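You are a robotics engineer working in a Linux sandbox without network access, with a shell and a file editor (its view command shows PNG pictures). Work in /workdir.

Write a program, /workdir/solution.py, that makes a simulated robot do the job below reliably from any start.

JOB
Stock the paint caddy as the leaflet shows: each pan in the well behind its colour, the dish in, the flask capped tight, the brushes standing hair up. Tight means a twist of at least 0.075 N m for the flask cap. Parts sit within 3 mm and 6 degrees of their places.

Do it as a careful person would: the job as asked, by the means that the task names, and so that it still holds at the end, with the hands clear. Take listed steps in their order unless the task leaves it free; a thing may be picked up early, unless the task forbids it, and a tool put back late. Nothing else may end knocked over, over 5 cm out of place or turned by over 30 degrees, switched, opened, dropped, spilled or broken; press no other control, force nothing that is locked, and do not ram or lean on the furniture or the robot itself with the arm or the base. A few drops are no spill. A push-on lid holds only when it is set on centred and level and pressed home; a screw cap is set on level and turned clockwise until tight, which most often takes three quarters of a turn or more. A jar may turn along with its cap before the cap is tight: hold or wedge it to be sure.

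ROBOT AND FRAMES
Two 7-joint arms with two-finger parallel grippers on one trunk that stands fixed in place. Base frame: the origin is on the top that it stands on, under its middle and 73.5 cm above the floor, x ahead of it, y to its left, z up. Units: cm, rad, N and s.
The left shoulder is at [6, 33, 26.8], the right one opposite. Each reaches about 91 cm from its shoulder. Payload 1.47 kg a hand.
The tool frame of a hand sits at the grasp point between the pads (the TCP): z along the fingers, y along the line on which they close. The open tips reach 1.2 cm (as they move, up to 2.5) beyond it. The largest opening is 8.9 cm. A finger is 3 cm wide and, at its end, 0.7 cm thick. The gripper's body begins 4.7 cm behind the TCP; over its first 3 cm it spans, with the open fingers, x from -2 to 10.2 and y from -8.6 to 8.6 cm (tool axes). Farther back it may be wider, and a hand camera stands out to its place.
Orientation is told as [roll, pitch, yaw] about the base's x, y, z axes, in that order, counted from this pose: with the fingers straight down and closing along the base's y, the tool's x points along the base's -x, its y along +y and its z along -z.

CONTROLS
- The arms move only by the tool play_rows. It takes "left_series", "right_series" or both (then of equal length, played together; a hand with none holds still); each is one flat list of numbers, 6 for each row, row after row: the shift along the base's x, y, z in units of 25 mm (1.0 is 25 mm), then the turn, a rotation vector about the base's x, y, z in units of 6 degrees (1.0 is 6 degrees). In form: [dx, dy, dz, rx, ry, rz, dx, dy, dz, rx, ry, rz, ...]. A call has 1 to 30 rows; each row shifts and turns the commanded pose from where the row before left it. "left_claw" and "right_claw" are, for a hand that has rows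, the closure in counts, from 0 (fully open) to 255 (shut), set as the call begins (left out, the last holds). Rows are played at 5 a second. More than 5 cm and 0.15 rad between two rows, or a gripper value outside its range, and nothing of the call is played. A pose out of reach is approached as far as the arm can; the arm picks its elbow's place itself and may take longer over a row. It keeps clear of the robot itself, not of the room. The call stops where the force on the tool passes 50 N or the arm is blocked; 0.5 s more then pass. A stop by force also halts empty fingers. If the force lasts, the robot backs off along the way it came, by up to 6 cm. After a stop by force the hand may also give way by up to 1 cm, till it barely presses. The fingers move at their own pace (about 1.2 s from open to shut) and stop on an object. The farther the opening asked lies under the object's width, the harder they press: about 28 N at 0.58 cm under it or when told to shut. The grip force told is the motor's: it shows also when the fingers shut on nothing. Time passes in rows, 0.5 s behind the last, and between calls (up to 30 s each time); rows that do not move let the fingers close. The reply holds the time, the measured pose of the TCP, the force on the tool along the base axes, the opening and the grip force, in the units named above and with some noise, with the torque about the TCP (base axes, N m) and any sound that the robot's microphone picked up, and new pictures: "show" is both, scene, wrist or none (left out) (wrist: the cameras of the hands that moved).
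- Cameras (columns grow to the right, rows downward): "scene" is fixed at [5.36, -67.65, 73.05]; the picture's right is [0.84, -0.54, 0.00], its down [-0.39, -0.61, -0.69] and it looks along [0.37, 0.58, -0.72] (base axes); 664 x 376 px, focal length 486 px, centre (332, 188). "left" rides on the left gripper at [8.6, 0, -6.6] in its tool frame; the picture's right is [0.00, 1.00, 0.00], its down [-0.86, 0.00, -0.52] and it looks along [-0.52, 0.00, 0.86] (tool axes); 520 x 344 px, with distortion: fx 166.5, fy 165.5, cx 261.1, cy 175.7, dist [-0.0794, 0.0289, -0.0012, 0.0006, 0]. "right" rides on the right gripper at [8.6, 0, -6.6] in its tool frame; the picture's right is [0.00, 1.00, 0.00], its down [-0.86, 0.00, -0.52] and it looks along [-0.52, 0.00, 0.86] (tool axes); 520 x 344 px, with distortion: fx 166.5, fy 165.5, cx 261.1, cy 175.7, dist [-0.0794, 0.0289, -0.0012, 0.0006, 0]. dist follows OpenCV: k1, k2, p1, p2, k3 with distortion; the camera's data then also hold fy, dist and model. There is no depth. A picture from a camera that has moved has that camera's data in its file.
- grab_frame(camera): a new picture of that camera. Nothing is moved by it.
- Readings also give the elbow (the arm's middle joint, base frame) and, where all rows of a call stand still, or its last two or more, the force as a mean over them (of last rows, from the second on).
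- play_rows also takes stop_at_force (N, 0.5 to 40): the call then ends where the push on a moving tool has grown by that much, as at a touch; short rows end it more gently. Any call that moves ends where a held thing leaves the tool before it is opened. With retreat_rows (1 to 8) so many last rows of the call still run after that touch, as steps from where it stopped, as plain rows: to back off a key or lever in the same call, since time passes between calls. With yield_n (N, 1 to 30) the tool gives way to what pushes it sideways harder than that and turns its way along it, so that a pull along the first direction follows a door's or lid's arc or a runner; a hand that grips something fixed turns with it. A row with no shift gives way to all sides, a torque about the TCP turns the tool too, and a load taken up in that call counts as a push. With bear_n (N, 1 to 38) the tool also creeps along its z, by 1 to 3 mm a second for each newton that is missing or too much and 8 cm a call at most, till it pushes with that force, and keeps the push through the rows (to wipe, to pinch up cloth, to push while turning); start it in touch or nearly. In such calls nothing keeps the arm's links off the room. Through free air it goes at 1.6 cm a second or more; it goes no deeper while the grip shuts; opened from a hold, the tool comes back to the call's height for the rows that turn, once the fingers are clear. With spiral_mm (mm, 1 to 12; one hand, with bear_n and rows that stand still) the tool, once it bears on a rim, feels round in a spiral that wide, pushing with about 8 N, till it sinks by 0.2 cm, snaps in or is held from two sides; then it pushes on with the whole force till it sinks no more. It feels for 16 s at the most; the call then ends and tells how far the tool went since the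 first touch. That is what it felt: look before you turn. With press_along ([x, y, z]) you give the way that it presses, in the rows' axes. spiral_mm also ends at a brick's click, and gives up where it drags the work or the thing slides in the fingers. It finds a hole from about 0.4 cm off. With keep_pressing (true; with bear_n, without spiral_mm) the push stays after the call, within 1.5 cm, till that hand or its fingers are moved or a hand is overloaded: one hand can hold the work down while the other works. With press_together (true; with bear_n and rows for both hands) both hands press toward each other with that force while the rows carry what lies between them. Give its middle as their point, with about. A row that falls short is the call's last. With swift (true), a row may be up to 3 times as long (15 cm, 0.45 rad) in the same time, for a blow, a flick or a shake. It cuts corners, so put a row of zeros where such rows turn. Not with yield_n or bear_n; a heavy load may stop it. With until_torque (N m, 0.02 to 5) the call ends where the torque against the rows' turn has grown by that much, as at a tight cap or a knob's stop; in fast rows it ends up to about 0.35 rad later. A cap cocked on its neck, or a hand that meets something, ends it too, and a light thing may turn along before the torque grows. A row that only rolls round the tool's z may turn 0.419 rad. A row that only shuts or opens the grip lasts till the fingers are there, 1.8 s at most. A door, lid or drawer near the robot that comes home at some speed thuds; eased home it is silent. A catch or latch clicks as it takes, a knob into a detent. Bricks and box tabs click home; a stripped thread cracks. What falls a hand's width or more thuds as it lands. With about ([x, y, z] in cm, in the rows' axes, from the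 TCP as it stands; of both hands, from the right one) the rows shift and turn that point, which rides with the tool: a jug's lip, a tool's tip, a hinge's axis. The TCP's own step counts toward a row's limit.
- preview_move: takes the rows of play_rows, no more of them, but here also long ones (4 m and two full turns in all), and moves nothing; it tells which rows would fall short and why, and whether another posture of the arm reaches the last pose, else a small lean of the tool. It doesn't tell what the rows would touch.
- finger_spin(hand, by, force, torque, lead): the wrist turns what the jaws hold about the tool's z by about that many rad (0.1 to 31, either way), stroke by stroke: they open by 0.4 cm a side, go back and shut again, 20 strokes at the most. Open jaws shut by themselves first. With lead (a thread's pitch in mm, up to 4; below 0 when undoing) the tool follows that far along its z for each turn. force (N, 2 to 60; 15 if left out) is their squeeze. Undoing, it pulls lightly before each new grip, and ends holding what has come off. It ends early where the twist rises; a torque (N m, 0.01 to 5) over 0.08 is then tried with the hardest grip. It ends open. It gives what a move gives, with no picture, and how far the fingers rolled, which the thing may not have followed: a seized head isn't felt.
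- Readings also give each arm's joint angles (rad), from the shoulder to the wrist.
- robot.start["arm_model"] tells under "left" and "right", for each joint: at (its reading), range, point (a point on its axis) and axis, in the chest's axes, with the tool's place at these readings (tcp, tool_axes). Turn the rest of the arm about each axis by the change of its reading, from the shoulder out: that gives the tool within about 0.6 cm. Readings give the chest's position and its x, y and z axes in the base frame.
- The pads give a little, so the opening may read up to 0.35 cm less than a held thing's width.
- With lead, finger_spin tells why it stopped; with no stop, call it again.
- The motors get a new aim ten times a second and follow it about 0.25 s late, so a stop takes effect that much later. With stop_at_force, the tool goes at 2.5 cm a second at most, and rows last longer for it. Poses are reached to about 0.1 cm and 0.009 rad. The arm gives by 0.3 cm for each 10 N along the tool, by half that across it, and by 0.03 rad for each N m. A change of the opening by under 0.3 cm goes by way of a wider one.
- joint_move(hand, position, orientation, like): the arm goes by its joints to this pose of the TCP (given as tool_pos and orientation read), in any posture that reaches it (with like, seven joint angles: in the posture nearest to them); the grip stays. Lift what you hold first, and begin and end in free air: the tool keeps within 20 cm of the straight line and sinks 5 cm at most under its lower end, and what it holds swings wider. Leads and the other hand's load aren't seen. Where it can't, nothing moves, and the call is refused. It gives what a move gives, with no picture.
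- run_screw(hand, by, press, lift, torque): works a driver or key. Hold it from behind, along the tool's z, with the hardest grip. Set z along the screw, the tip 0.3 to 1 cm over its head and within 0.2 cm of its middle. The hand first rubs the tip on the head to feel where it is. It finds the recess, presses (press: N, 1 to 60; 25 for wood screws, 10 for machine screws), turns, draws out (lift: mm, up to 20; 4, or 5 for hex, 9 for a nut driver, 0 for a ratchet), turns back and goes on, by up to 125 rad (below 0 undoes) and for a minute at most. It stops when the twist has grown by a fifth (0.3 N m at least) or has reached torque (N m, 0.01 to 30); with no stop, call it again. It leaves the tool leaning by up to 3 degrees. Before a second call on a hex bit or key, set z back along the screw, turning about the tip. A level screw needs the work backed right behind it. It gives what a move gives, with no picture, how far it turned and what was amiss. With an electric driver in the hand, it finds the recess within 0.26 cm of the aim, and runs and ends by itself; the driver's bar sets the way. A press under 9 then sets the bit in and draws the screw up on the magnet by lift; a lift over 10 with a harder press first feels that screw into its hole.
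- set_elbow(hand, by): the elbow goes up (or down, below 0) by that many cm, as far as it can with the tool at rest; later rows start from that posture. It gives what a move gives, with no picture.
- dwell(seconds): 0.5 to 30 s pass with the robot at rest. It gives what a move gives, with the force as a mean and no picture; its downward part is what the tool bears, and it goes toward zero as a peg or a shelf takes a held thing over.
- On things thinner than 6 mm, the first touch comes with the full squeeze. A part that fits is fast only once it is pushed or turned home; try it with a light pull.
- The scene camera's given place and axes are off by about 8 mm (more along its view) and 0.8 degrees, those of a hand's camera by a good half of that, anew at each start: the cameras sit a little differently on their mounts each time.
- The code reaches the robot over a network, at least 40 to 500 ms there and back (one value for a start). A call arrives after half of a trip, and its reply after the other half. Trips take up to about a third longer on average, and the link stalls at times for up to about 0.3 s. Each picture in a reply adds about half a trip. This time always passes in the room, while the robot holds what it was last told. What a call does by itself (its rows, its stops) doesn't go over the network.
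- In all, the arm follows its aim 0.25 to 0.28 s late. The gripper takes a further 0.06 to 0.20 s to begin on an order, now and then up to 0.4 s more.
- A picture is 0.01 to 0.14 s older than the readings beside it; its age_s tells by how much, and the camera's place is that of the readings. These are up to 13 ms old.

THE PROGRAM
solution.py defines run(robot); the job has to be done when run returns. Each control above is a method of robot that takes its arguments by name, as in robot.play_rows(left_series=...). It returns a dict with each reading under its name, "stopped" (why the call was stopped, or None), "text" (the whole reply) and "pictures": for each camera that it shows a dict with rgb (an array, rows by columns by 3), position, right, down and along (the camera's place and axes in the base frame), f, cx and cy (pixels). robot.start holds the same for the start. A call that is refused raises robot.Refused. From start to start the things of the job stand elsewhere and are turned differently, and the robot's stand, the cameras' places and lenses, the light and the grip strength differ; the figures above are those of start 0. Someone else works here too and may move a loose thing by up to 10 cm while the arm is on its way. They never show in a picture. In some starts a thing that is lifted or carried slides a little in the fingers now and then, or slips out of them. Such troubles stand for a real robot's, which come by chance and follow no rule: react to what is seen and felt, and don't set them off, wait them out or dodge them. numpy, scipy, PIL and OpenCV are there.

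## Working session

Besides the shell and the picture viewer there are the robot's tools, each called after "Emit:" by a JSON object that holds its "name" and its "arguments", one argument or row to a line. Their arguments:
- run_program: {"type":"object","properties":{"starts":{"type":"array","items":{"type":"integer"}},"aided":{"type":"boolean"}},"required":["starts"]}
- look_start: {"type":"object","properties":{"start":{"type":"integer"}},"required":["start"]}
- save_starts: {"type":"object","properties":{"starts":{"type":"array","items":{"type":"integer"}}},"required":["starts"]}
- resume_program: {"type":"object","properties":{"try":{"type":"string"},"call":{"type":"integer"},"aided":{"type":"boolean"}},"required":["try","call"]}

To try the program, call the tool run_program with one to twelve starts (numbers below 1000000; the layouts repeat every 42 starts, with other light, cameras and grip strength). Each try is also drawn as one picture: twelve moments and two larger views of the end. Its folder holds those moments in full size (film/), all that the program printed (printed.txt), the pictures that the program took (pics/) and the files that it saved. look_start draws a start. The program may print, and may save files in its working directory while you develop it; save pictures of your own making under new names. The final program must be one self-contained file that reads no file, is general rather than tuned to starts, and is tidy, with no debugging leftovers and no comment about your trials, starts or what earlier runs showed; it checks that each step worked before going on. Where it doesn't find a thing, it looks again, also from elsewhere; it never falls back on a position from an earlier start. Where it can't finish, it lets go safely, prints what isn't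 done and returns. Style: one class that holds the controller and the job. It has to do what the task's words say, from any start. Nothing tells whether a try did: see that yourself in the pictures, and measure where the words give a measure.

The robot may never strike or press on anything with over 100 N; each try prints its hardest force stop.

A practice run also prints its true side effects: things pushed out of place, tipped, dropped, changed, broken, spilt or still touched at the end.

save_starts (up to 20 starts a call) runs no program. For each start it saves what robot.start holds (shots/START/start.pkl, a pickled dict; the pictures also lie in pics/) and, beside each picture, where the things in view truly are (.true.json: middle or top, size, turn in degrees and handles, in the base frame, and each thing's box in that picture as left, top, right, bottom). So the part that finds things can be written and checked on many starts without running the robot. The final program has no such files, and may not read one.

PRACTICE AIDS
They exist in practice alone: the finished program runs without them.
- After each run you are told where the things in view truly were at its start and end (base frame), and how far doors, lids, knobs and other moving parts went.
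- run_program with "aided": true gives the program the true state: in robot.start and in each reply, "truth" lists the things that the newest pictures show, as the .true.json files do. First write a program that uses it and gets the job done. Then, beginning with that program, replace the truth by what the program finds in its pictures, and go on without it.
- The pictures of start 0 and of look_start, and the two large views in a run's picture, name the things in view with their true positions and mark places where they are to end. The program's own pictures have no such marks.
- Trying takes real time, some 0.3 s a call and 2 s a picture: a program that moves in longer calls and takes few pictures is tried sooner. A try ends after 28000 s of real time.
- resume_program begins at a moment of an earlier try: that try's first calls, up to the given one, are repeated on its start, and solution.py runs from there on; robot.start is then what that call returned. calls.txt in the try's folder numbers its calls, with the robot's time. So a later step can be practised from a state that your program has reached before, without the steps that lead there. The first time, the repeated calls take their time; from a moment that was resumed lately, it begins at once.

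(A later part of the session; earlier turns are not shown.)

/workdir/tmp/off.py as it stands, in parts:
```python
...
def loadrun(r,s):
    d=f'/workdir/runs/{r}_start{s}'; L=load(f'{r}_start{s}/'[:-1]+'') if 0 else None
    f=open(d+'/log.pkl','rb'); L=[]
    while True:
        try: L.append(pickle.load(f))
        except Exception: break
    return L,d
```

Emit:
{"name": "run_program", "arguments": {
  "starts": [0,5,7,12,19,23],
  "aided": true
}}

```text
start 0: the program ran to its end; ended at 789 s after 392 calls; force stops 0; side effects: none; picture: runs/015_start0/film.png
truly, at the start (base frame, cm): paint caddy middle [25.7, -3.6, 1.4], turned 103.0 degrees; yellow paint pan middle [34.2, -27.6, 0.7], turned -88.0 degrees; orange paint pan middle [15.5, -26.5, 0.7], turned -84.0 degrees; red paint pan middle [45.5, -18.6, 0.7], turned -44.0 degrees; pink paint pan middle [27.5, -26.5, 0.7], turned -88.0 degrees; purple paint pan middle [44.9, -32.6, 0.7], turned -108.0 degrees; blue paint pan middle [18.3, -21.5, 0.7], turned -84.0 degrees; teal paint pan middle [16.4, -32.7, 0.7], turned -83.0 degrees; green paint pan middle [40.9, -18.9, 0.7], turned -3.0 degrees; beige paint pan middle [28.2, -22.2, 0.7], turned -97.0 degrees; brown paint pan middle [37.1, -31.7, 0.7], turned -97.0 degrees; grey paint pan middle [11.2, -20.4, 0.7], turned -116.0 degrees; black paint pan middle [39.3, -24.4, 0.7], turned -95.0 degrees; mixing dish middle [42.3, -10.1, 0.9], turned -101.0 degrees; square water flask middle [46.0, -2.1, 3.1], turned -116.0 degrees; thin red brush middle [37.6, 19.9, 1.7], turned -92.0 degrees
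truly, at the end (base frame, cm): paint caddy middle [26.2, -2.9, 1.4], turned 101.0 degrees; yellow paint pan middle [26.8, -14.2, 2.9], turned -79.0 degrees; orange paint pan middle [26.3, -11.4, 2.9], turned -79.0 degrees; red paint pan middle [25.7, -8.7, 2.9], turned 101.0 degrees; pink paint pan middle [25.2, -6.0, 2.9], turned -79.0 degrees; purple paint pan middle [24.6, -3.2, 2.9], turned -79.0 degrees; blue paint pan middle [24.1, -0.5, 2.9], turned -79.0 degrees; teal paint pan middle [32.3, -13.1, 2.9], turned -79.0 degrees; green paint pan middle [31.7, -10.4, 2.9], turned 101.0 degrees; beige paint pan middle [31.2, -7.6, 2.9], turned -79.0 degrees; brown paint pan middle [30.6, -4.9, 2.9], turned -79.0 degrees; grey paint pan middle [30.1, -2.2, 2.9], turned -79.0 degrees; black paint pan middle [29.6, 0.6, 2.9], turned -79.0 degrees; mixing dish middle [27.9, 6.7, 3.1], turned -74.0 degrees; square water flask middle [20.5, 5.2, 4.3], turned -79.0 degrees; thin red brush middle [22.6, -14.2, 8.6], turned 146.0 degrees
.84] d [ 0.22 -0.01] sc 0.56 miss 0.20 []
[362 723s]   pick True w 0.9 
[366 730s]   hold d [-0.16  0.22] -0.6 deg sc 0.47 [21.52 -8.39 11.97] []
[369 752s]   lower True err [-0.01  0.02 -0.52] pitch 1.08 spiral 
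[372 756s]   placed blue brush off 1.23 (array([-0.47, -0.4 , -0.11]), 'sc 0.58') goal [21.45 -8.38  8.6 ] []
[372 756s] PLAN red brush {} ('left', array([32.96, -0.41,  3.69, -0.5 ,  3.52]), 2.1) dt 0.1
[376 764s]   again red brush ok [37.47 19.99  1.75] d [0.14 0.13] sc 0.49 miss 0.21 [([37.6, 19.9, 1.8], -92.0, 90)]
[378 768s]   pick True w 0.68 
[382 776s]   hold d [-0.16  0.26] -0.7 deg sc 0.51 [ 22.46 -14.36  12.03] [([22.6, -14.3, 12.4], 146.0, 0)]
[384 780s]   lower True err [ 0.03 -0.01 -0.26] pitch 1.08  
[387 783s]   placed red brush off 0.13 (array([-0.04,  0.01, -0.06]), 'sc 0.53') goal [ 22.58 -14.27   8.6 ] [([22.6, -14.2, 8.6], 146.0, 0)]
[391 789s] END done 18

start 5: the program ran to its end; ended at 1549 s after 737 calls; force stops 0; side effects: none; picture: runs/015_start5/film.png
truly, at the start (base frame, cm): paint caddy middle [23.3, -33.5, 1.4], turned -85.0 degrees; yellow paint pan middle [34.0, -57.0, 0.7], turned -68.0 degrees; orange paint pan middle [10.5, -56.5, 0.7], turned -27.0 degrees; red paint pan middle [42.3, -52.4, 0.7], turned -76.0 degrees; pink paint pan middle [16.7, -50.7, 0.7], turned -98.0 degrees; purple paint pan middle [44.5, -60.5, 0.7], turned -69.0 degrees; blue paint pan middle [8.7, -43.8, 0.7], turned 4.0 degrees; teal paint pan middle [15.5, -58.8, 0.7], turned -55.0 degrees; green paint pan middle [39.2, -57.6, 0.7], turned -145.0 degrees; beige paint pan middle [27.0, -56.3, 0.7], turned -88.0 degrees; brown paint pan middle [39.1, -64.5, 0.7], turned -111.0 degrees; grey paint pan middle [10.2, -50.6, 0.7], turned -58.0 degrees; black paint pan middle [36.4, -51.6, 0.7], turned -77.0 degrees; mixing dish middle [41.1, -44.2, 0.9], turned -61.0 degrees; square water flask middle [36.3, -31.2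, 3.1], turned -155.0 degrees; thin red brush middle [34.1, -11.2, 1.7], turned -88.0 degrees
truly, at the end (base frame, cm): paint caddy middle [24.1, -34.0, 1.4], turned -87.0 degrees; yellow paint pan middle [25.2, -22.7, 2.9], turned 93.0 degrees; orange paint pan middle [25.3, -25.5, 2.9], turned 93.0 degrees; red paint pan middle [25.5, -28.3, 2.9], turned 93.0 degrees; pink paint pan middle [25.6, -31.1, 2.9], turned 93.0 degrees; purple paint pan middle [25.8, -33.9, 2.9], turned -87.0 degrees; blue paint pan middle [25.9, -36.7, 2.9], turned 93.0 degrees; teal paint pan middle [19.6, -23.0, 2.9], turned 93.0 degrees; green paint pan middle [19.8, -25.8, 2.9], turned -87.0 degrees; beige paint pan middle [19.9, -28.6, 2.9], turned 93.0 degrees; brown paint pan middle [41.3, -25.0, 0.7], turned 0.0 degrees; grey paint pan middle [20.2, -34.2, 2.9], turned -87.0 degrees; black paint pan middle [21.5, -37.9, 3.5], turned -56.0 degrees; mixing dish middle [21.2, -43.2, 3.1], turned -67.0 degrees; square water flask middle [28.7, -42.8, 4.3], turned -176.0 degrees; thin red brush middle [29.3, -23.2, 8.6], turned -133.0 degrees
29.26  12.46] []
[713 1500s]   lower True err [ 0.02 -0.01 -0.17] pitch 1.07  he force on the tool changed by as much as was asked; the 
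[716 1504s]   placed blue brush off 0.36 (array([ 0.01, -0.16, -0.07]), 'sc 0.45') goal [ 29.63 -29.27   8.6 ] []
[716 1504s] PLAN red brush {} ('left', array([51.91, -1.03,  3.51, -0.5 ,  4.21]), 2.1) dt 0.1
[720 1514s]   again red brush ok [ 33.88 -11.52   1.57] d [-0.1  -0.13] sc 0.52 miss 0.23 [([34.1, -11.4, 1.7], -88.0, 90)]
[722 1519s]   pick True w 0.68 
[726 1528s]   hold d [-0.01 -0.  ] 0.0 deg sc 0.36 [ 29.27 -23.39  12.26] [([29.2, -23.2, 12.5], -133.0, 0)]
[728 1534s]   lower True err [ 0.05  0.   -0.28] pitch 1.07  he force on the tool changed by as much as was asked; the 
[731 1537s]   placed red brush off 0.25 (array([-0.01, -0.1 , -0.08]), 'sc 0.54') goal [ 29.29 -23.29   8.6 ] [([29.3, -23.2, 8.6], -133.0, 0)]
[735 1549s] END done 16

start 7: the program ran to its end; ended at 861 s after 429 calls; force stops 0; side effects: none; picture: runs/015_start7/film.png
truly, at the start (base frame, cm): paint caddy middle [25.0, -3.2, 1.4], turned -92.0 degrees; yellow paint pan middle [35.3, -27.6, 0.7], turned -85.0 degrees; orange paint pan middle [21.2, -33.1, 0.7], turned -16.0 degrees; red paint pan middle [48.4, -9.5, 0.7], turned -112.0 degrees; pink paint pan middle [39.4, -20.2, 0.7], turned 144.0 degrees; purple paint pan middle [29.0, -28.2, 0.7], turned -63.0 degrees; blue paint pan middle [9.6, -13.7, 0.7], turned -50.0 degrees; teal paint pan middle [16.1, -24.4, 0.7], turned -87.0 degrees; green paint pan middle [44.4, -26.0, 0.7], turned -101.0 degrees; beige paint pan middle [28.8, -21.1, 0.7], turned -74.0 degrees; brown paint pan middle [39.1, -33.0, 0.7], turned -120.0 degrees; grey paint pan middle [23.0, -23.6, 0.7], turned -104.0 degrees; black paint pan middle [33.9, -21.3, 0.7], turned -89.0 degrees; mixing dish middle [38.3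, -11.9, 0.9], turned 28.0 degrees; square water flask middle [40.1, -3.1, 3.1], turned -99.0 degrees; thin red brush middle [41.2, 19.1, 1.7], turned -80.0 degrees
truly, at the end (base frame, cm): paint caddy middle [24.8, -3.5, 1.4], turned -92.0 degrees; yellow paint pan middle [26.9, 7.6, 2.9], turned -92.0 degrees; orange paint pan middle [26.8, 4.8, 2.9], turned 88.0 degrees; red paint pan middle [26.7, 2.0, 2.9], turned -92.0 degrees; pink paint pan middle [26.6, -0.8, 2.9], turned -92.0 degrees; purple paint pan middle [26.5, -3.6, 2.9], turned 88.0 degrees; blue paint pan middle [26.3, -6.3, 2.9], turned -92.0 degrees; teal paint pan middle [21.3, 7.8, 2.9], turned -92.0 degrees; green paint pan middle [21.2, 5.0, 2.9], turned -92.0 degrees; beige paint pan middle [21.1, 2.3, 2.9], turned -92.0 degrees; brown paint pan middle [21.0, -0.5, 2.9], turned -92.0 degrees; grey paint pan middle [20.9, -3.3, 2.9], turned -92.0 degrees; black paint pan middle [20.8, -6.1, 2.9], turned -92.0 degrees; mixing dish middle [21.0, -12.4, 3.1], turned 56.0 degrees; square water flask middle [28.6, -12.7, 4.3], turned -92.0 degrees; thin red brush middle [30.9, 6.8, 8.6], turned -150.0 degrees
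ck True w 0.86 
[401 775s]   hold d [0.01 0.  ] -0.0 deg sc 0.43 [30.95  1.   12.31] []
[404 798s]   lower True err [-0.09  0.05 -0.22] pitch 1.07 spiral 
[407 802s]   caddy True (array([24.87, -3.52,  0.  ]), -92.2)
[407 802s]   placed blue brush off 0.86 (array([ 0.21, -0.43, -0.11]), 'sc 0.53') goal [30.73  0.76  8.6 ] []
[407 802s] PLAN red brush {} ('left', array([36.84, -0.39,  3.57, -0.5 ,  3.71]), 2.1) dt 0.1
[411 811s]   again red brush ok [40.98 19.01  1.63] d [-0.07 -0.12] sc 0.52 miss 0.16 [([41.2, 19.1, 1.8], -80.0, 90)]
[413 816s]   pick True w 0.71 
[417 825s]   hold d [-0. -0.] -0.1 deg sc 0.47 [30.99  6.8  12.43] [([30.9, 6.9, 12.6], -152.0, 0)]
[420 848s]   lower True err [-0.    0.01 -0.39] pitch 1.07 spiral 
[423 852s]   placed red brush off 0.15 (array([ 0.04,  0.02, -0.03]), 'sc 0.50') goal [30.88  6.74  8.6 ] [([30.9, 6.8, 8.6], -150.0, 0)]
[427 860s] END done 18

start 12: the program ran to its end; ended at 713 s after 404 calls; force stops 0; side effects: none; picture: runs/015_start12/film.png
truly, at the start (base frame, cm): paint caddy middle [23.2, -24.8, 1.4], turned -79.0 degrees; yellow paint pan middle [34.4, -46.1, 0.7], turned -99.0 degrees; orange paint pan middle [9.5, -46.7, 0.7], turned -109.0 degrees; red paint pan middle [45.6, -40.5, 0.7], turned -82.0 degrees; pink paint pan middle [21.0, -51.6, 0.7], turned -92.0 degrees; purple paint pan middle [53.2, -41.9, 0.7], turned -59.0 degrees; blue paint pan middle [21.7, -42.2, 0.7], turned -87.0 degrees; teal paint pan middle [16.8, -45.9, 0.7], turned -2.0 degrees; green paint pan middle [48.8, -47.5, 0.7], turned -73.0 degrees; beige paint pan middle [27.1, -46.8, 0.7], turned -95.0 degrees; brown paint pan middle [46.0, -52.6, 0.7], turned -90.0 degrees; grey paint pan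 middle [9.4, -41.1, 0.7], turned -100.0 degrees; black paint pan middle [37.8, -39.3, 0.7], turned -87.0 degrees; mixing dish middle [40.3, -32.9, 0.9], turned -110.0 degrees; square water flask middle [42.3, -24.4, 3.1], turned -75.0 degrees; thin red brush middle [36.2, -2.4, 1.7], turned -102.0 degrees
truly, at the end (base frame, cm): paint caddy middle [23.4, -25.2, 1.4], turned -83.0 degrees; yellow paint pan middle [23.8, -14.0, 2.9], turned 97.0 degrees; orange paint pan middle [24.1, -16.7, 2.9], turned 97.0 degrees; red paint pan middle [24.4, -19.5, 2.9], turned 97.0 degrees; pink paint pan middle [24.7, -22.3, 2.9], turned 97.0 degrees; purple paint pan middle [25.0, -25.1, 2.9], turned 97.0 degrees; blue paint pan middle [25.3, -27.9, 2.9], turned 97.0 degrees; teal paint pan middle [18.2, -14.6, 2.9], turned 97.0 degrees; green paint pan middle [18.5, -17.4, 2.9], turned 97.0 degrees; beige paint pan middle [18.8, -20.2, 2.9], turned 97.0 degrees; brown paint pan middle [19.2, -23.0, 2.9], turned 97.0 degrees; grey paint pan middle [9.4, -41.1, 0.7], turned -100.0 degrees; black paint pan middle [19.8, -28.5, 2.9], turned 97.0 degrees; mixing dish middle [21.0, -34.7, 3.1], turned -118.0 degrees; square water flask middle [28.5, -33.8, 4.3], turned -83.0 degrees; thin red brush middle [27.6, -14.0, 8.6], turned -157.0 degrees
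 w 0.86 
[378 671s]   hold d [-0.02 -0.  ] -0.0 deg sc 0.45 [ 28.39 -20.2   12.33] []
[380 675s]   lower True err [ 0.    0.03 -0.12] pitch 1.07  he force on the tool changed by as much as was asked; the 
[383 678s]   placed blue brush off 1.08 (array([ 0.03, -0.52, -0.11]), 'sc 0.66') goal [ 28.52 -20.18   8.6 ] []
[383 678s] PLAN red brush {} ('left', array([45.73, -0.88,  3.58, -0.5 ,  3.8 ]), 2.1) dt 0.1
[387 686s]   again red brush ok [35.96 -2.5   1.65] d [-0.23 -0.03] sc 0.53 miss 0.20 [([36.2, -2.5, 1.8], -102.0, 90)]
[389 690s]   pick True w 0.67 
[394 699s]   hold d [-0.16  0.18] -1.2 deg sc 0.53 [ 27.89 -14.38  12.17] [([27.9, -14.2, 12.6], -159.0, 0)]
[396 703s]   lower True err [-0.02  0.04 -0.2 ] pitch 1.09  
[399 705s]   placed red brush off 0.20 (array([-0.06, -0.07, -0.02]), 'sc 0.37') goal [ 27.78 -14.23   8.6 ] [([27.6, -14.0, 8.6], -157.0, 3)]
[403 713s] END done 17

start 19: the program ran to its end; ended at 756 s after 385 calls; force stops 0; side effects: none; picture: runs/015_start19/film.png
truly, at the start (base frame, cm): paint caddy middle [24.1, -3.5, 1.4], turned -88.0 degrees; yellow paint pan middle [31.8, -26.4, 0.7], turned -76.0 degrees; orange paint pan middle [13.6, -27.2, 0.7], turned -68.0 degrees; red paint pan middle [44.0, -22.8, 0.7], turned -77.0 degrees; pink paint pan middle [14.7, -21.3, 0.7], turned 94.0 degrees; purple paint pan middle [46.5, -27.6, 0.7], turned -90.0 degrees; blue paint pan middle [11.3, -17.3, 0.7], turned -87.0 degrees; teal paint pan middle [24.7, -34.4, 0.7], turned -64.0 degrees; green paint pan middle [37.8, -27.4, 0.7], turned -81.0 degrees; beige paint pan middle [37.1, -10.0, 0.7], turned -112.0 degrees; brown paint pan middle [24.7, -20.3, 0.7], turned -93.0 degrees; grey paint pan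 middle [22.8, -28.2, 0.7], turned -100.0 degrees; black paint pan middle [35.7, -21.6, 0.7], turned -79.0 degrees; mixing dish middle [44.5, -10.6, 0.9], turned -97.0 degrees; square water flask middle [36.2, 4.4, 3.1], turned -76.0 degrees; thin red brush middle [35.6, 17.9, 1.7], turned -95.0 degrees
truly, at the end (base frame, cm): paint caddy middle [24.3, -3.2, 1.4], turned -90.0 degrees; yellow paint pan middle [25.9, 7.9, 2.9], turned -90.0 degrees; orange paint pan middle [25.9, 5.1, 2.9], turned 90.0 degrees; red paint pan middle [25.9, 2.4, 2.9], turned -90.0 degrees; pink paint pan middle [25.9, -0.4, 2.9], turned 90.0 degrees; purple paint pan middle [25.9, -3.2, 2.9], turned -90.0 degrees; blue paint pan middle [25.9, -6.0, 2.9], turned 90.0 degrees; teal paint pan middle [20.3, 7.9, 2.9], turned -90.0 degrees; green paint pan middle [20.3, 5.1, 2.9], turned 90.0 degrees; beige paint pan middle [20.3, 2.3, 2.9], turned -90.0 degrees; brown paint pan middle [20.3, -0.4, 2.9], turned -90.0 degrees; grey paint pan middle [20.3, -3.2, 2.9], turned -90.0 degrees; black paint pan middle [20.3, -6.0, 2.9], turned -90.0 degrees; mixing dish middle [20.9, -12.3, 3.1], turned -70.0 degrees; square water flask middle [28.4, -12.3, 4.3], turned -89.0 degrees; thin red brush middle [30.0, 7.3, 8.6], turned -165.0 degrees
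 -3.28,  0.  ]), -89.8)
[363 720s]   placed blue brush off 1.06 (array([ 0.11, -0.57, -0.19]), 'sc 0.55') goal [29.99  1.24  8.6 ] []
[363 720s] PLAN red brush {} ('left', array([32.12, -0.49,  3.73, -0.5 ,  3.53]), 2.1) dt 0.1
[367 728s]   again red brush ok [35.51 17.96  1.79] d [0.07 0.1 ] sc 0.54 miss 0.17 [([35.6, 17.9, 1.8], -95.0, 90)]
[369 732s]   pick True w 0.69 
   REFUSED joint_move it found no way there; nothing moved
[371 735s]   travel FAILED left [29.45  9.15 11.09  1.07 -4.45] [44.35 17.05 21.99 -0.5  -3.24] None it found no way there; nothing moved
[375 742s]   hold d [-0.07  0.3 ] -0.7 deg sc 0.48 [30.06  6.97 12.14] [([30.0, 7.0, 12.4], -165.0, 0)]
[377 746s]   lower True err [ 0.06 -0.04 -0.26] pitch 1.08  
[380 749s]   placed red brush off 0.17 (array([ 0.03,  0.03, -0.01]), 'sc 0.57') goal [29.95  7.25  8.6 ] [([30.0, 7.3, 8.6], -165.0, 0)]
[384 756s] END done 18

start 23: the program ran to its end; ended at 802 s after 409 calls; force stops 0; side effects: none; picture: runs/015_start23/film.png
truly, at the start (base frame, cm): paint caddy middle [23.0, -3.5, 1.4], turned -110.0 degrees; yellow paint pan middle [34.3, -26.7, 0.7], turned -95.0 degrees; orange paint pan middle [16.1, -25.7, 0.7], turned -112.0 degrees; red paint pan middle [44.3, -15.3, 0.7], turned -88.0 degrees; pink paint pan middle [27.5, -28.5, 0.7], turned -86.0 degrees; purple paint pan middle [45.4, -33.3, 0.7], turned -120.0 degrees; blue paint pan middle [21.3, -21.7, 0.7], turned -89.0 degrees; teal paint pan middle [23.2, -33.4, 0.7], turned -88.0 degrees; green paint pan middle [45.0, -27.4, 0.7], turned -90.0 degrees; beige paint pan middle [28.4, -24.3, 0.7], turned -85.0 degrees; brown paint pan middle [28.5, -34.6, 0.7], turned 49.0 degrees; grey paint pan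 middle [17.0, -30.3, 0.7], turned -78.0 degrees; black paint pan middle [42.4, -20.5, 0.7], turned -89.0 degrees; mixing dish middle [41.7, -9.3, 0.9], turned -84.0 degrees; square water flask middle [38.8, 9.2, 3.1], turned -59.0 degrees; thin red brush middle [34.0, 19.4, 1.7], turned -98.0 degrees
truly, at the end (base frame, cm): paint caddy middle [23.3, -3.0, 1.4], turned -112.0 degrees; yellow paint pan middle [29.0, 6.7, 2.9], turned -112.0 degrees; orange paint pan middle [28.0, 4.1, 2.9], turned -112.0 degrees; red paint pan middle [26.9, 1.5, 2.9], turned -112.0 degrees; pink paint pan middle [25.8, -1.1, 2.9], turned -112.0 degrees; purple paint pan middle [24.8, -3.7, 2.9], turned -112.0 degrees; blue paint pan middle [23.7, -6.2, 2.9], turned -112.0 degrees; teal paint pan middle [23.8, 8.8, 2.9], turned 68.0 degrees; green paint pan middle [22.8, 6.2, 2.9], turned -112.0 degrees; beige paint pan middle [21.7, 3.6, 2.9], turned -112.0 degrees; brown paint pan middle [20.7, 1.1, 2.9], turned 68.0 degrees; grey paint pan middle [19.6, -1.5, 2.9], turned -112.0 degrees; black paint pan middle [18.5, -4.1, 2.9], turned -112.0 degrees; mixing dish middle [16.6, -10.1, 3.1], turned -106.0 degrees; square water flask middle [23.6, -13.0, 4.3], turned -22.0 degrees; thin red brush middle [32.9, 4.8, 8.6], turned -143.0 degrees
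39s]   hold d [0.02 0.  ] -0.0 deg sc 0.40 [30.32 -0.85 12.34] []
[383 739s]   caddy True (array([23.28, -2.92,  0.  ]), -112.0)
[386 762s]   lower True err [-0.03  0.04 -0.37] pitch 1.07 spiral 
[389 765s]   placed blue brush off 0.71 (array([-0.01, -0.41, -0.11]), 'sc 0.56') goal [30.25 -0.89  8.6 ] []
[389 765s] PLAN red brush {} ('left', array([29.93, -0.47,  3.63, -0.5 ,  3.5 ]), 2.1) dt 0.1
[393 773s]   again red brush ok [33.73 19.31  1.69] d [-0.05  0.04] sc 0.52 miss 0.21 [([34.0, 19.3, 1.8], -97.0, 90)]
[395 777s]   pick True w 0.68 
[400 786s]   hold d [0.02 0.  ] -0.1 deg sc 0.49 [32.51  4.55 12.13] [([32.5, 4.6, 12.3], -143.0, 0)]
[400 786s]   caddy True (array([23.22, -3.12,  0.  ]), -112.1)
[402 790s]   lower True err [ 0.05 -0.01 -0.23] pitch 1.07  
[405 793s]   placed red brush off inf None goal [32.43  4.47  8.6 ] [([32.9, 4.8, 8.6], -143.0, 3)]
[409 801s] END done 18
```

```bash
cd /workdir && for s in 0 7 12 19 23; do echo "=== $s"; grep -E 'FAILED|LOST|False|STOP|SOUND|REFUSED|Not done|CRASH|missing|tighten|anyhow|off inf|spiral' runs/015_start$s/printed.txt | cut -c1-190; done
```

```text
=== 0
[72 98s] found; missing [] leaflets [(array([51.  , -3.25,  0.  ]), -1.5)] dt 15.3
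[88 138s]   lower True err [-0.07  0.03  0.  ] pitch -0.30 spiral t sank and bears again, or is held from two sides; the com
[104 176s]   lower True err [ 0.12  0.09 -0.02] pitch -0.00 spiral 
[121 215s]   lower True err [0.06 0.03 0.01] pitch -0.00 spiral 
[137 255s]   lower True err [ 0.1   0.09 -0.01] pitch 0.00 spiral 
[147 267s]   pick False w 4.58 None
   REFUSED joint_move it found no way there; nothing moved
[155 285s]   travel FAILED right [ 26.24 -11.93   7.88   0.45  -1.36] [ 20.87 -14.16  12.98   0.45  -4.6 ] None it found no way there; nothing moved
[162 310s]   lower True err [0.04 0.03 0.02] pitch 0.45 spiral 
[178 351s]   lower True err [ 0.11  0.02 -0.  ] pitch -0.00 spiral 
[226 416s]   lower True err [-0.05 -0.08 -0.01] pitch -0.00 spiral t sank and bears again, or is held from two sides; the com
[242 438s]   lower True err [ 0.01 -0.03  0.  ] pitch -0.00 spiral t sank and bears again, or is held from two sides; the com
[261 463s] PLAN teal pan {'anyhow': True} ('right', array([11.15,  0.04,  3.08, -0.3 ,  3.25]), 3.4) dt 0.3
[288 508s]   lower True err [-0.01  0.03 -0.01] pitch -0.00 spiral t sank and bears again, or is held from two sides; the com
[319 569s]   lower True err [0.04 0.06 0.  ] pitch -0.00 spiral 
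[336 676s]   tighten True the twist at the wrist rose to the torque asked for 0.367 2 [20.38  5.13  9.37]
[369 752s]   lower True err [-0.01  0.02 -0.52] pitch 1.08 spiral 
=== 7
[72 125s] found; missing [] leaflets [(array([53.75, -3.  ,  0.  ]), 3.0)] dt 16.3
   REFUSED joint_move it found no way there; nothing moved
[76 145s]   travel FAILED left [ 10.33 -14.63   6.88  -0.3    2.26] [35.97 33.02 27.    0.   -4.68] None it found no way there; nothing moved
[76 145s]   pick False w 4.65 None
   REFUSED joint_move it found no way there; nothing moved
[80 148s]   travel FAILED left [ 10.67 -15.04   6.76  -0.45   2.26] [35.97 33.02 26.99  0.   -4.68] None it found no way there; nothing moved
[80 148s]   pick False w 4.65 None
[95 148s] PLAN blue pan {'anyhow': True} ('right', array([20.01,  1.32,  3.16,  0.6 ,  5.05]), 4.5) dt 0.4
[184 318s]   lower True err [0.05 0.11 0.12] pitch -0.30 spiral t sank and bears again, or is held from two sides; the com
[276 481s]   lower True err [-0.13 -0.21 -0.17] pitch -0.04 spiral t sank and bears again, or is held from two sides; the com
[293 511s]   lower True err [-0.01 -0.02 -0.  ] pitch -0.30 spiral t sank and bears again, or is held from two sides; the com
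   STOP 319 joint_move stopped (right hand): the held thing left the tool; the commanded pose is now the measured one
[319 558s]   travel FAILED right [ 28.8  -12.51   9.44   0.    -3.18] [ 29.41 -12.02  13.15   0.    -3.1 ] stopped (right hand): the held thing left the tool; the commanded pose is now the m
[319 558s]   put FAILED w 0.0 stopped (right hand): the held thing left the tool; the commanded pose is now the measured one
[343 593s] found; missing [] leaflets [(array([53.75, -3.  ,  0.  ]), 3.0)] dt 1.6
[371 714s]   tighten True the twist at the wrist rose to the torque asked for 18.343 8 [ 28.71 -12.38   9.11]
[404 798s]   lower True err [-0.09  0.05 -0.22] pitch 1.07 spiral 
[420 848s]   lower True err [-0.    0.01 -0.39] pitch 1.07 spiral 
=== 12
   REFUSED joint_move it found no way there; nothing moved
[43 52s]   travel FAILED left [ 14.93 -18.23  14.     0.     3.4 ] [35.99 32.98 26.98  0.   -4.68] None it found no way there; nothing moved
[70 82s] found; missing [] leaflets [(array([ 49.5, -13. ,   0. ]), -1.5), (array([55.5, 36.5,  0. ]), 0.0)] dt 14.6
[86 134s]   lower True err [0.11 0.07 0.  ] pitch -0.00 spiral 
[104 159s]   lower True err [-0.09  0.04 -0.02] pitch -0.00 spiral t sank and bears again, or is held from two sides; the com
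[122 198s]   lower True err [ 0.08  0.05 -0.02] pitch -0.00 spiral 
[140 223s]   lower True err [ 0.08 -0.06 -0.14] pitch -0.03 spiral t sank and bears again, or is held from two sides; the com
[158 263s]   lower True err [ 0.11  0.02 -0.  ] pitch -0.30 spiral 
[174 302s]   lower True err [ 0.12  0.08 -0.03] pitch -0.00 spiral 
   STOP 194 play_rows stopped in row 2 (right hand): the arm was blocked (arm near the robot's body); the commanded pose is now the measured one
[194 326s]   lower True err [ 0.01 -0.07 -0.12] pitch -0.30 spiral he arm was blocked (arm near the robot's body); the comman
[197 329s] PLAN grey pan {'anyhow': True} None dt 0.2
Not done: the grey pan is not in its place.
[206 339s]   put FAILED w 3.19 None
[226 376s]   lower True err [ 0.03  0.03 -0.02] pitch -0.30 spiral 
   STOP 244 play_rows stopped in row 2 (right hand): the arm was blocked (arm near the robot's body); the commanded pose is now the measured one
[244 404s]   lower True err [ 0.35 -0.15  0.  ] pitch -0.00 spiral he arm was blocked (arm near the robot's body); the comman
[314 488s]   lower True err [-0.01  0.05 -0.08] pitch -0.30 spiral 
[330 509s]   lower True err [-0.06 -0.02  0.01] pitch 0.00 spiral t sank and bears again, or is held from two sides; the com
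[346 600s]   tighten True the twist at the wrist rose to the torque asked for 17.977 8 [ 28.85 -33.64   9.17]
[364 646s]   lower True err [-0.01 -0.   -0.28] pitch 1.07 spiral 
=== 19
[72 100s] found; missing [] leaflets [(array([ 53.75, -12.5 ,   0.  ]), -6.0)] dt 16.1
[102 179s]   lower True err [-0.05  0.09 -0.04] pitch 0.00 spiral 
[121 218s]   lower True err [ 0.05  0.09 -0.1 ] pitch -0.30 spiral 
[140 241s] PLAN orange pan {'anyhow': True} ('right', array([10.31,  0.64,  3.08, -0.3 ,  2.88]), 3.4) dt 0.3
[167 300s]   lower True err [-0.08  0.05  0.1 ] pitch 0.00 spiral 
[214 382s]   lower True err [ 0.03  0.17 -0.03] pitch -0.00 spiral 
[231 419s]   lower True err [ 0.07 -0.02 -0.  ] pitch 0.00 spiral 
[279 503s]   lower True err [ 0.06  0.09 -0.04] pitch -0.00 spiral 
[310 549s]   lower True err [-0.13  0.05  0.01] pitch -0.00 spiral t sank and bears again, or is held from two sides; the com
[326 641s]   tighten True the twist at the wrist rose to the torque asked for 18.448 8 [ 28.53 -12.18   9.24]
[360 717s]   lower True err [-0.22 -0.03 -0.32] pitch 1.07 spiral 
   REFUSED joint_move it found no way there; nothing moved
[371 735s]   travel FAILED left [29.45  9.15 11.09  1.07 -4.45] [44.35 17.05 21.99 -0.5  -3.24] None it found no way there; nothing moved
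=== 23
[72 104s] found; missing [] leaflets [(array([52.  , -0.75,  0.  ]), -3.0)] dt 16.3
[86 143s]   lower True err [ 0.   -0.02 -0.12] pitch -0.08 spiral t sank and bears again, or is held from two sides; the com
[102 168s]   lower True err [ 0.03 -0.05 -0.01] pitch 0.00 spiral t sank and bears again, or is held from two sides; the com
[119 206s]   lower True err [ 0.04  0.09 -0.06] pitch -0.00 spiral 
[166 285s]   lower True err [ 0.17 -0.08 -0.03] pitch 0.00 spiral 
[185 309s] PLAN grey pan {'anyhow': True} ('right', array([12.  ,  0.23,  3.08, -0.3 ,  3.13]), 3.4) dt 0.3
[189 315s]   again grey pan LOST [ 16.99 -30.43   0.71] d [0. 0.] sc 0.24 miss 0.20 [([17.0, -30.3, 0.7], -78.0, 0)]
[189 315s]   pick False w 3.41 None
[213 344s] found; missing [] leaflets [(array([52.  , -0.75,  0.  ]), -3.0)] dt 3.0
[214 344s] PLAN grey pan {'anyhow': True} ('right', array([12.  ,  0.23,  3.08, -0.3 ,  3.13]), 3.4) dt 0.3
[272 449s]   lower True err [ 0.09  0.05 -0.  ] pitch 0.00 spiral 
[288 474s]   lower True err [ 0.01 -0.   -0.09] pitch -0.04 spiral t sank and bears again, or is held from two sides; the com
[305 516s]   lower True err [0.11 0.08 0.01] pitch -0.00 spiral 
[321 554s]   lower True err [ 0.43  0.06 -0.28] pitch 0.00 spiral 
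[324 557s]   caddy False (array([22.96, -3.06,  0.  ]), -112.5)
[337 594s]   lower True err [ 0.09  0.11 -0.02] pitch 0.00 spiral 
[353 686s]   tighten True the twist at the wrist rose to the torque asked for 18.64 8 [ 23.69 -12.77   9.05]
[386 762s]   lower True err [-0.03  0.04 -0.37] pitch 1.07 spiral 
[405 793s]   placed red brush off inf None goal [32.43  4.47  8.6 ] [([32.9, 4.8, 8.6], -143.0, 3)]
```

```bash
cd /workdir && cat > tmp/q3.py <<'EOF'
from v import *
for s in sys.argv[2:]:
    L,d=loadrun(sys.argv[1],s); print('==',s)
    for i,(n,k,o) in enumerate(L):
        if 'spiral_mm' in k:
            h='left' if 'left_series' in k else 'right'
            a,b,c=(np.array(L[j][2][h+'_tool_pos']) for j in (i-2,i-1,i))
            # truth of the load at last picture
            print(i,'start',a,'touch dz %.2f'%(b[2]-a[2]),'dxy',(b-a)[:2],(L[i-1][2]['stopped'] or '')[8:18],'F',L[i-1][2][h+'_wrist_force'],'spiral d',c-b,'%.0fs'%(o['t']-L[i-1][2]['t']),[ (x,o[x]) for x in o if not x.startswith(('left','right','chest')) and x not in('t','stopped','text','pictures','truth')])
EOF
cd tmp; python3 q3.py 015 0 19 | cut -c1-220; grep -E 'hold d|placed|lower' ../runs/015_start19/printed.txt | cut -c1-170 | head -48
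```

```text
== 0
88 start [23.44 -0.89  6.92] touch dz -0.64 dxy [0.04 0.04] in row 4 ( F [-1.0, -0.2, -0.4] spiral d [-0.1  -0.08 -0.51] 4s [('the right tool went since the first touch', [-0.11, -0.05, -0.5]), ('stopped in row 2 (right 
104 start [24.15 -3.88  6.38] touch dz -0.51 dxy [-0.01 -0.03] in row 4 ( F [0.3, -0.6, 0.7] spiral d [ 0.11  0.07 -0.49] 18s [('the right tool went since the first touch', [0.1, 0.04, -0.04])]
121 start [24.73 -6.45  6.36] touch dz -0.47 dxy [0.03 0.03] in row 4 ( F [-0.6, -0.1, -0.4] spiral d [ 0.13 -0.03 -0.56] 17s [('the right tool went since the first touch', [0.05, -0.02, -0.5])]
137 start [25.54 -9.25  6.5 ] touch dz -0.57 dxy [-0.11  0.04] in row 5 ( F [0.8, -0.6, -0.7] spiral d [ 0.12  0.08 -0.44] 18s [('the right tool went since the first touch', [0.02, 0.06, 0.0])]
162 start [ 26.11 -11.43   6.84] touch dz -0.58 dxy [0.03 0.02] in row 4 ( F [-0.3, -0.1, -0.2] spiral d [ 0.   -0.02 -0.47] 18s [('the right tool went since the first touch', [0.02, -0.03, 0.0])]
178 start [ 26.81 -14.2    6.35] touch dz -0.46 dxy [0.03 0.02] in row 4 ( F [0.0, 0.3, 1.0] spiral d [ 0.08 -0.03 -0.53] 17s [('the right tool went since the first touch', [0.07, -0.05, -0.51])]
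226 start [30.76 -4.82  6.22] touch dz -0.37 dxy [ 0.03 -0.05] in row 4 ( F [-0.3, 0.2, -0.5] spiral d [-0.13 -0.07 -0.53] 3s [('the right tool went since the first touch', [-0.14, -0.08, -0.51]), ('stopped in row 2 (rig
242 start [31.29 -7.61  6.3 ] touch dz -0.48 dxy [ 0.06 -0.07] in row 4 ( F [0.0, 0.6, 1.4] spiral d [-0.03 -0.1  -0.5 ] 3s [('the right tool went since the first touch', [-0.03, -0.14, -0.5]), ('stopped in row 2 (right 
288 start [ 32.43 -13.18   6.41] touch dz -0.50 dxy [ 0.14 -0.05] in row 4 ( F [-0.7, 0.2, 0.0] spiral d [-0.18  0.01 -0.6 ] 3s [('the right tool went since the first touch', [-0.15, -0.01, -0.56]), ('stopped in row 2 (r
319 start [20.45  5.13  8.16] touch dz -0.56 dxy [-0.04 -0.06] in row 4 ( F [-0.6, -0.6, -1.4] spiral d [ 0.08  0.05 -1.49] 18s [('the right tool went since the first touch', [0.06, -0.01, 0.01])]
369 start [23.21 -6.99 10.41] touch dz -1.69 dxy [-0.18 -0.05] in row 9 ( F [-0.7, -0.4, 0.4] spiral d [ 0.06  0.04 -1.39] 18s [('the left tool went since the first touch', [-0.01, 0.08, -0.2])]
== 19
102 start [25.6  -3.53  6.42] touch dz -0.59 dxy [0.02 0.09] in row 4 ( F [0.0, 0.9, -0.1] spiral d [ 0.03  0.01 -0.51] 18s [('the right tool went since the first touch', [0.01, 0.04, -0.06])]
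121 start [25.56 -0.42  6.76] touch dz -0.68 dxy [ 0.07 -0.05] in row 5 ( F [-0.3, -0.5, 0.2] spiral d [ 0.01  0.08 -0.48] 18s [('the right tool went since the first touch', [0.02, 0.01, 0.0])]
167 start [25.51  5.28  6.28] touch dz -0.32 dxy [ 0.03 -0.06] in row 4 ( F [0.7, 0.4, 1.1] spiral d [-0.1   0.03 -0.49] 18s [('the right tool went since the first touch', [-0.06, 0.0, -0.03])]
214 start [20.03 -3.28  6.42] touch dz -0.54 dxy [0.08 0.11] in row 4 ( F [0.1, 1.1, 0.0] spiral d [ 0.02  0.09 -0.49] 18s [('the right tool went since the first touch', [-0.01, 0.04, -0.03])]
231 start [20.18 -0.42  6.23] touch dz -0.44 dxy [-0.02 -0.02] in row 4 ( F [0.1, -0.7, 0.7] spiral d [ 0.09 -0.09 -0.51] 18s [('the right tool went since the first touch', [0.08, -0.01, 0.01])]
279 start [20.21  8.07  6.52] touch dz -0.54 dxy [-0.08 -0.02] in row 5 ( F [0.0, -0.1, 0.7] spiral d [ 0.05  0.04 -0.51] 18s [('the right tool went since the first touch', [0.06, 0.04, -0.02])]
310 start [ 28.63 -12.07   8.22] touch dz -0.45 dxy [-0.01  0.01] in row 4 ( F [-0.5, 0.7, 1.3] spiral d [-0.15  0.01 -1.49] 3s [('the right tool went since the first touch', [-0.08, -0.01, -1.42]), ('stopped in row 2 (r
360 start [29.51  3.37 10.16] touch dz -0.73 dxy [0.02 0.06] in row 5 ( F [-0.6, 0.5, -0.6] spiral d [-0.27 -0.05 -2.23] 18s [('the left tool went since the first touch', [-0.27, -0.01, -0.3])]
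[84 139s]   hold d [0.02 0.  ] -0.0 deg sc 0.48 [25.9  -6.39  5.08] [([25.9, -6.3, 5.1], 92.0, 0)]
[86 142s]   lower True err [-0.01 -0.03  0.  ] pitch 0.30  he force on the tool changed by as much as was asked; the 
[89 145s]   placed blue pan off 0.19 (array([-0.05,  0.09,  0.12]), 'sc 0.52') goal [25.78 -6.28  2.92] [([25.7, -6.3, 2.9], 92.0, 0)]
[99 159s]   hold d [0.02 0.  ] 0.0 deg sc 0.40 [25.61 -3.54  5.04] [([25.6, -3.5, 5.0], -88.0, 0)]
[102 179s]   lower True err [-0.05  0.09 -0.04] pitch 0.00 spiral 
[105 182s]   placed purple pan off 0.06 (array([0.01, 0.04, 0.01]), 'sc 0.49') goal [25.73 -3.35  2.92] [([25.7, -3.4, 2.9], -87.0, 0)]
[118 197s]   hold d [-0.02 -0.  ] 0.0 deg sc 0.41 [25.54 -0.53  5.02] [([25.5, -0.5, 5.1], 92.0, 0)]
[121 218s]   lower True err [ 0.05  0.09 -0.1 ] pitch -0.30 spiral 
[124 220s]   placed pink pan off 0.09 (array([-0.04, -0.  ,  0.02]), 'sc 0.49') goal [25.7  -0.44  2.92] [([25.7, -0.5, 2.9], 93.0, 0)]
[134 235s]   hold d [0. 0.] 0.0 deg sc 0.50 [25.73  2.29  4.89] [([25.7, 2.3, 4.9], -88.0, 0)]
[136 239s]   lower True err [ 0.03 -0.02  0.02] pitch -0.00  he force on the tool changed by as much as was asked; the 
[139 241s]   placed red pan off 0.11 (array([ 0.04,  0.06, -0.01]), 'sc 0.48') goal [25.59  2.34  2.92] [([25.6, 2.3, 2.9], -88.0, 0)]
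[150 259s]   hold d [-0.  0.] -0.0 deg sc 0.48 [ 44.54 -22.02   2.31] [([44.5, -22.1, 2.3], -30.0, 0)]
[152 262s]   lower True err [ 0.04  0.06 -0.  ] pitch -0.30  he force on the tool changed by as much as was asked; the 
[164 280s]   hold d [0.03 0.  ] -0.0 deg sc 0.44 [25.49  5.18  4.95] [([25.4, 5.1, 4.8], 91.0, 0)]
[167 300s]   lower True err [-0.08  0.05  0.1 ] pitch 0.00 spiral 
[170 303s]   placed orange pan off 0.06 (array([ 0.02,  0.04, -0.  ]), 'sc 0.44') goal [25.52  5.11  2.92] [([25.5, 5.1, 2.9], 91.0, 0)]
[180 318s]   hold d [0.01 0.  ] 0.0 deg sc 0.48 [25.6   7.7   5.08] [([25.6, 7.7, 5.1], -89.0, 0)]
[182 323s]   lower True err [-0.    0.1   0.02] pitch -0.00  he force on the tool changed by as much as was asked; the 
[185 325s]   placed yellow pan off 0.08 (array([ 0.01,  0.02, -0.04]), 'sc 0.53') goal [25.46  7.9   2.92] [([25.4, 8.0, 2.9], -90.0, 0)]
[195 340s]   hold d [-0.01 -0.  ] 0.0 deg sc 0.50 [20.26 -6.23  5.  ] [([20.2, -6.2, 5.0], -89.0, 0)]
[197 343s]   lower True err [0.02 0.06 0.  ] pitch -0.00  he force on the tool changed by as much as was asked; the 
[200 346s]   placed black pan off 0.16 (array([0.02, 0.13, 0.05]), 'sc 0.54') goal [20.14 -6.2   2.92] [([20.2, -6.2, 2.9], -89.0, 0)]
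[211 362s]   hold d [-0.02 -0.  ] 0.0 deg sc 0.34 [20.13 -3.56  5.03] [([20.1, -3.7, 5.0], -89.0, 0)]
[214 382s]   lower True err [ 0.03  0.17 -0.03] pitch -0.00 spiral 
[217 385s]   placed grey pan off 0.13 (array([-0.11,  0.03,  0.02]), 'sc 0.41') goal [20.19 -3.29  2.92] [([20.1, -3.3, 2.9], -88.0, 0)]
[228 399s]   hold d [0.03 0.  ] -0.0 deg sc 0.45 [20.12 -0.41  4.87] [([20.1, -0.4, 4.9], -90.0, 0)]
[231 419s]   lower True err [ 0.07 -0.02 -0.  ] pitch 0.00 spiral 
[234 422s]   placed brown pan off 0.12 (array([0.05, 0.07, 0.02]), 'sc 0.48') goal [20.24 -0.41  2.92] [([20.3, -0.4, 2.9], -90.0, 0)]
[244 437s]   hold d [-0.02 -0.  ] 0.0 deg sc 0.45 [20.32  2.38  4.97] [([20.3, 2.4, 5.0], -89.0, 0)]
[246 440s]   lower True err [ 0.04  0.06 -0.03] pitch -0.00  he force on the tool changed by as much as was asked; the 
[249 443s]   placed beige pan off 0.11 (array([ 0.06,  0.04, -0.03]), 'sc 0.44') goal [20.16  2.37  2.92] [([20.2, 2.4, 2.9], -89.0, 0)]
[259 459s]   hold d [-0.02 -0.  ] 0.0 deg sc 0.49 [20.12  5.09  4.98] [([20.1, 5.0, 4.9], 91.0, 0)]
[261 463s]   lower True err [-0.04  0.08  0.12] pitch -0.00  he force on the tool changed by as much as was asked; the 
[264 465s]   placed green pan off 0.12 (array([0.03, 0.07, 0.02]), 'sc 0.48') goal [20.12  5.19  2.92] [([20.1, 5.1, 2.9], 91.0, 0)]
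[276 482s]   hold d [0. 0.] 0.0 deg sc 0.47 [20.24  8.05  5.03] [([20.2, 8.0, 5.0], -89.0, 0)]
[279 503s]   lower True err [ 0.06  0.09 -0.04] pitch -0.00 spiral 
[282 506s]   placed teal pan off 0.08 (array([ 0.  ,  0.02, -0.05]), 'sc 0.51') goal [20.19  8.12  2.92] [([20.2, 8.1, 2.9], -88.0, 0)]
[292 522s]   hold d [-0. -0.] -0.1 deg sc 0.48 [ 20.82 -12.13   5.13] [([20.8, -12.1, 5.2], -70.0, 0)]
[294 525s]   lower True err [-0.03  0.04 -0.02] pitch 0.00  he force on the tool changed by as much as was asked; the 
[297 528s]   placed dish off 0.16 (array([ 0.01,  0.01, -0.  ]), 'sc 0.60') goal [ 20.91 -12.16   3.04] [([20.9, -12.1, 3.1], -70.0, 0)]
[307 543s]   hold d [0.04 0.  ] 0.0 deg sc 0.43 [ 28.6  -12.1    7.34] [([28.7, -12.1, 7.3], -90.0, 0)]
[310 549s]   lower True err [-0.13  0.05  0.01] pitch -0.00 spiral t sank and bears again, or is held from two sides; the com
[313 552s]   placed flask off 0.20 (array([ 0.1 ,  0.08, -0.02]), 'sc 0.45') goal [ 28.54 -12.14   4.29] [([28.5, -12.1, 4.3], -89.0, 0)]
[323 567s]   hold d [-0. -0.] -0.0 deg sc 0.33 [ 28.49 -12.13   9.25] []
[325 569s]   lower True err [ 0.    0.05 -0.01] pitch 0.00  he force on the tool changed by as much as was asked; the 
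[329 643s]   placed cap off 0.09 (array([ 0.04, -0.03, -0.03]), 'sc 0.59') goal [ 28.53 -12.17   6.98] []
[341 667s]   hold d [-0.01 -0.  ] -0.1 deg sc 0.40 [30.17 -4.57 12.28] []
```

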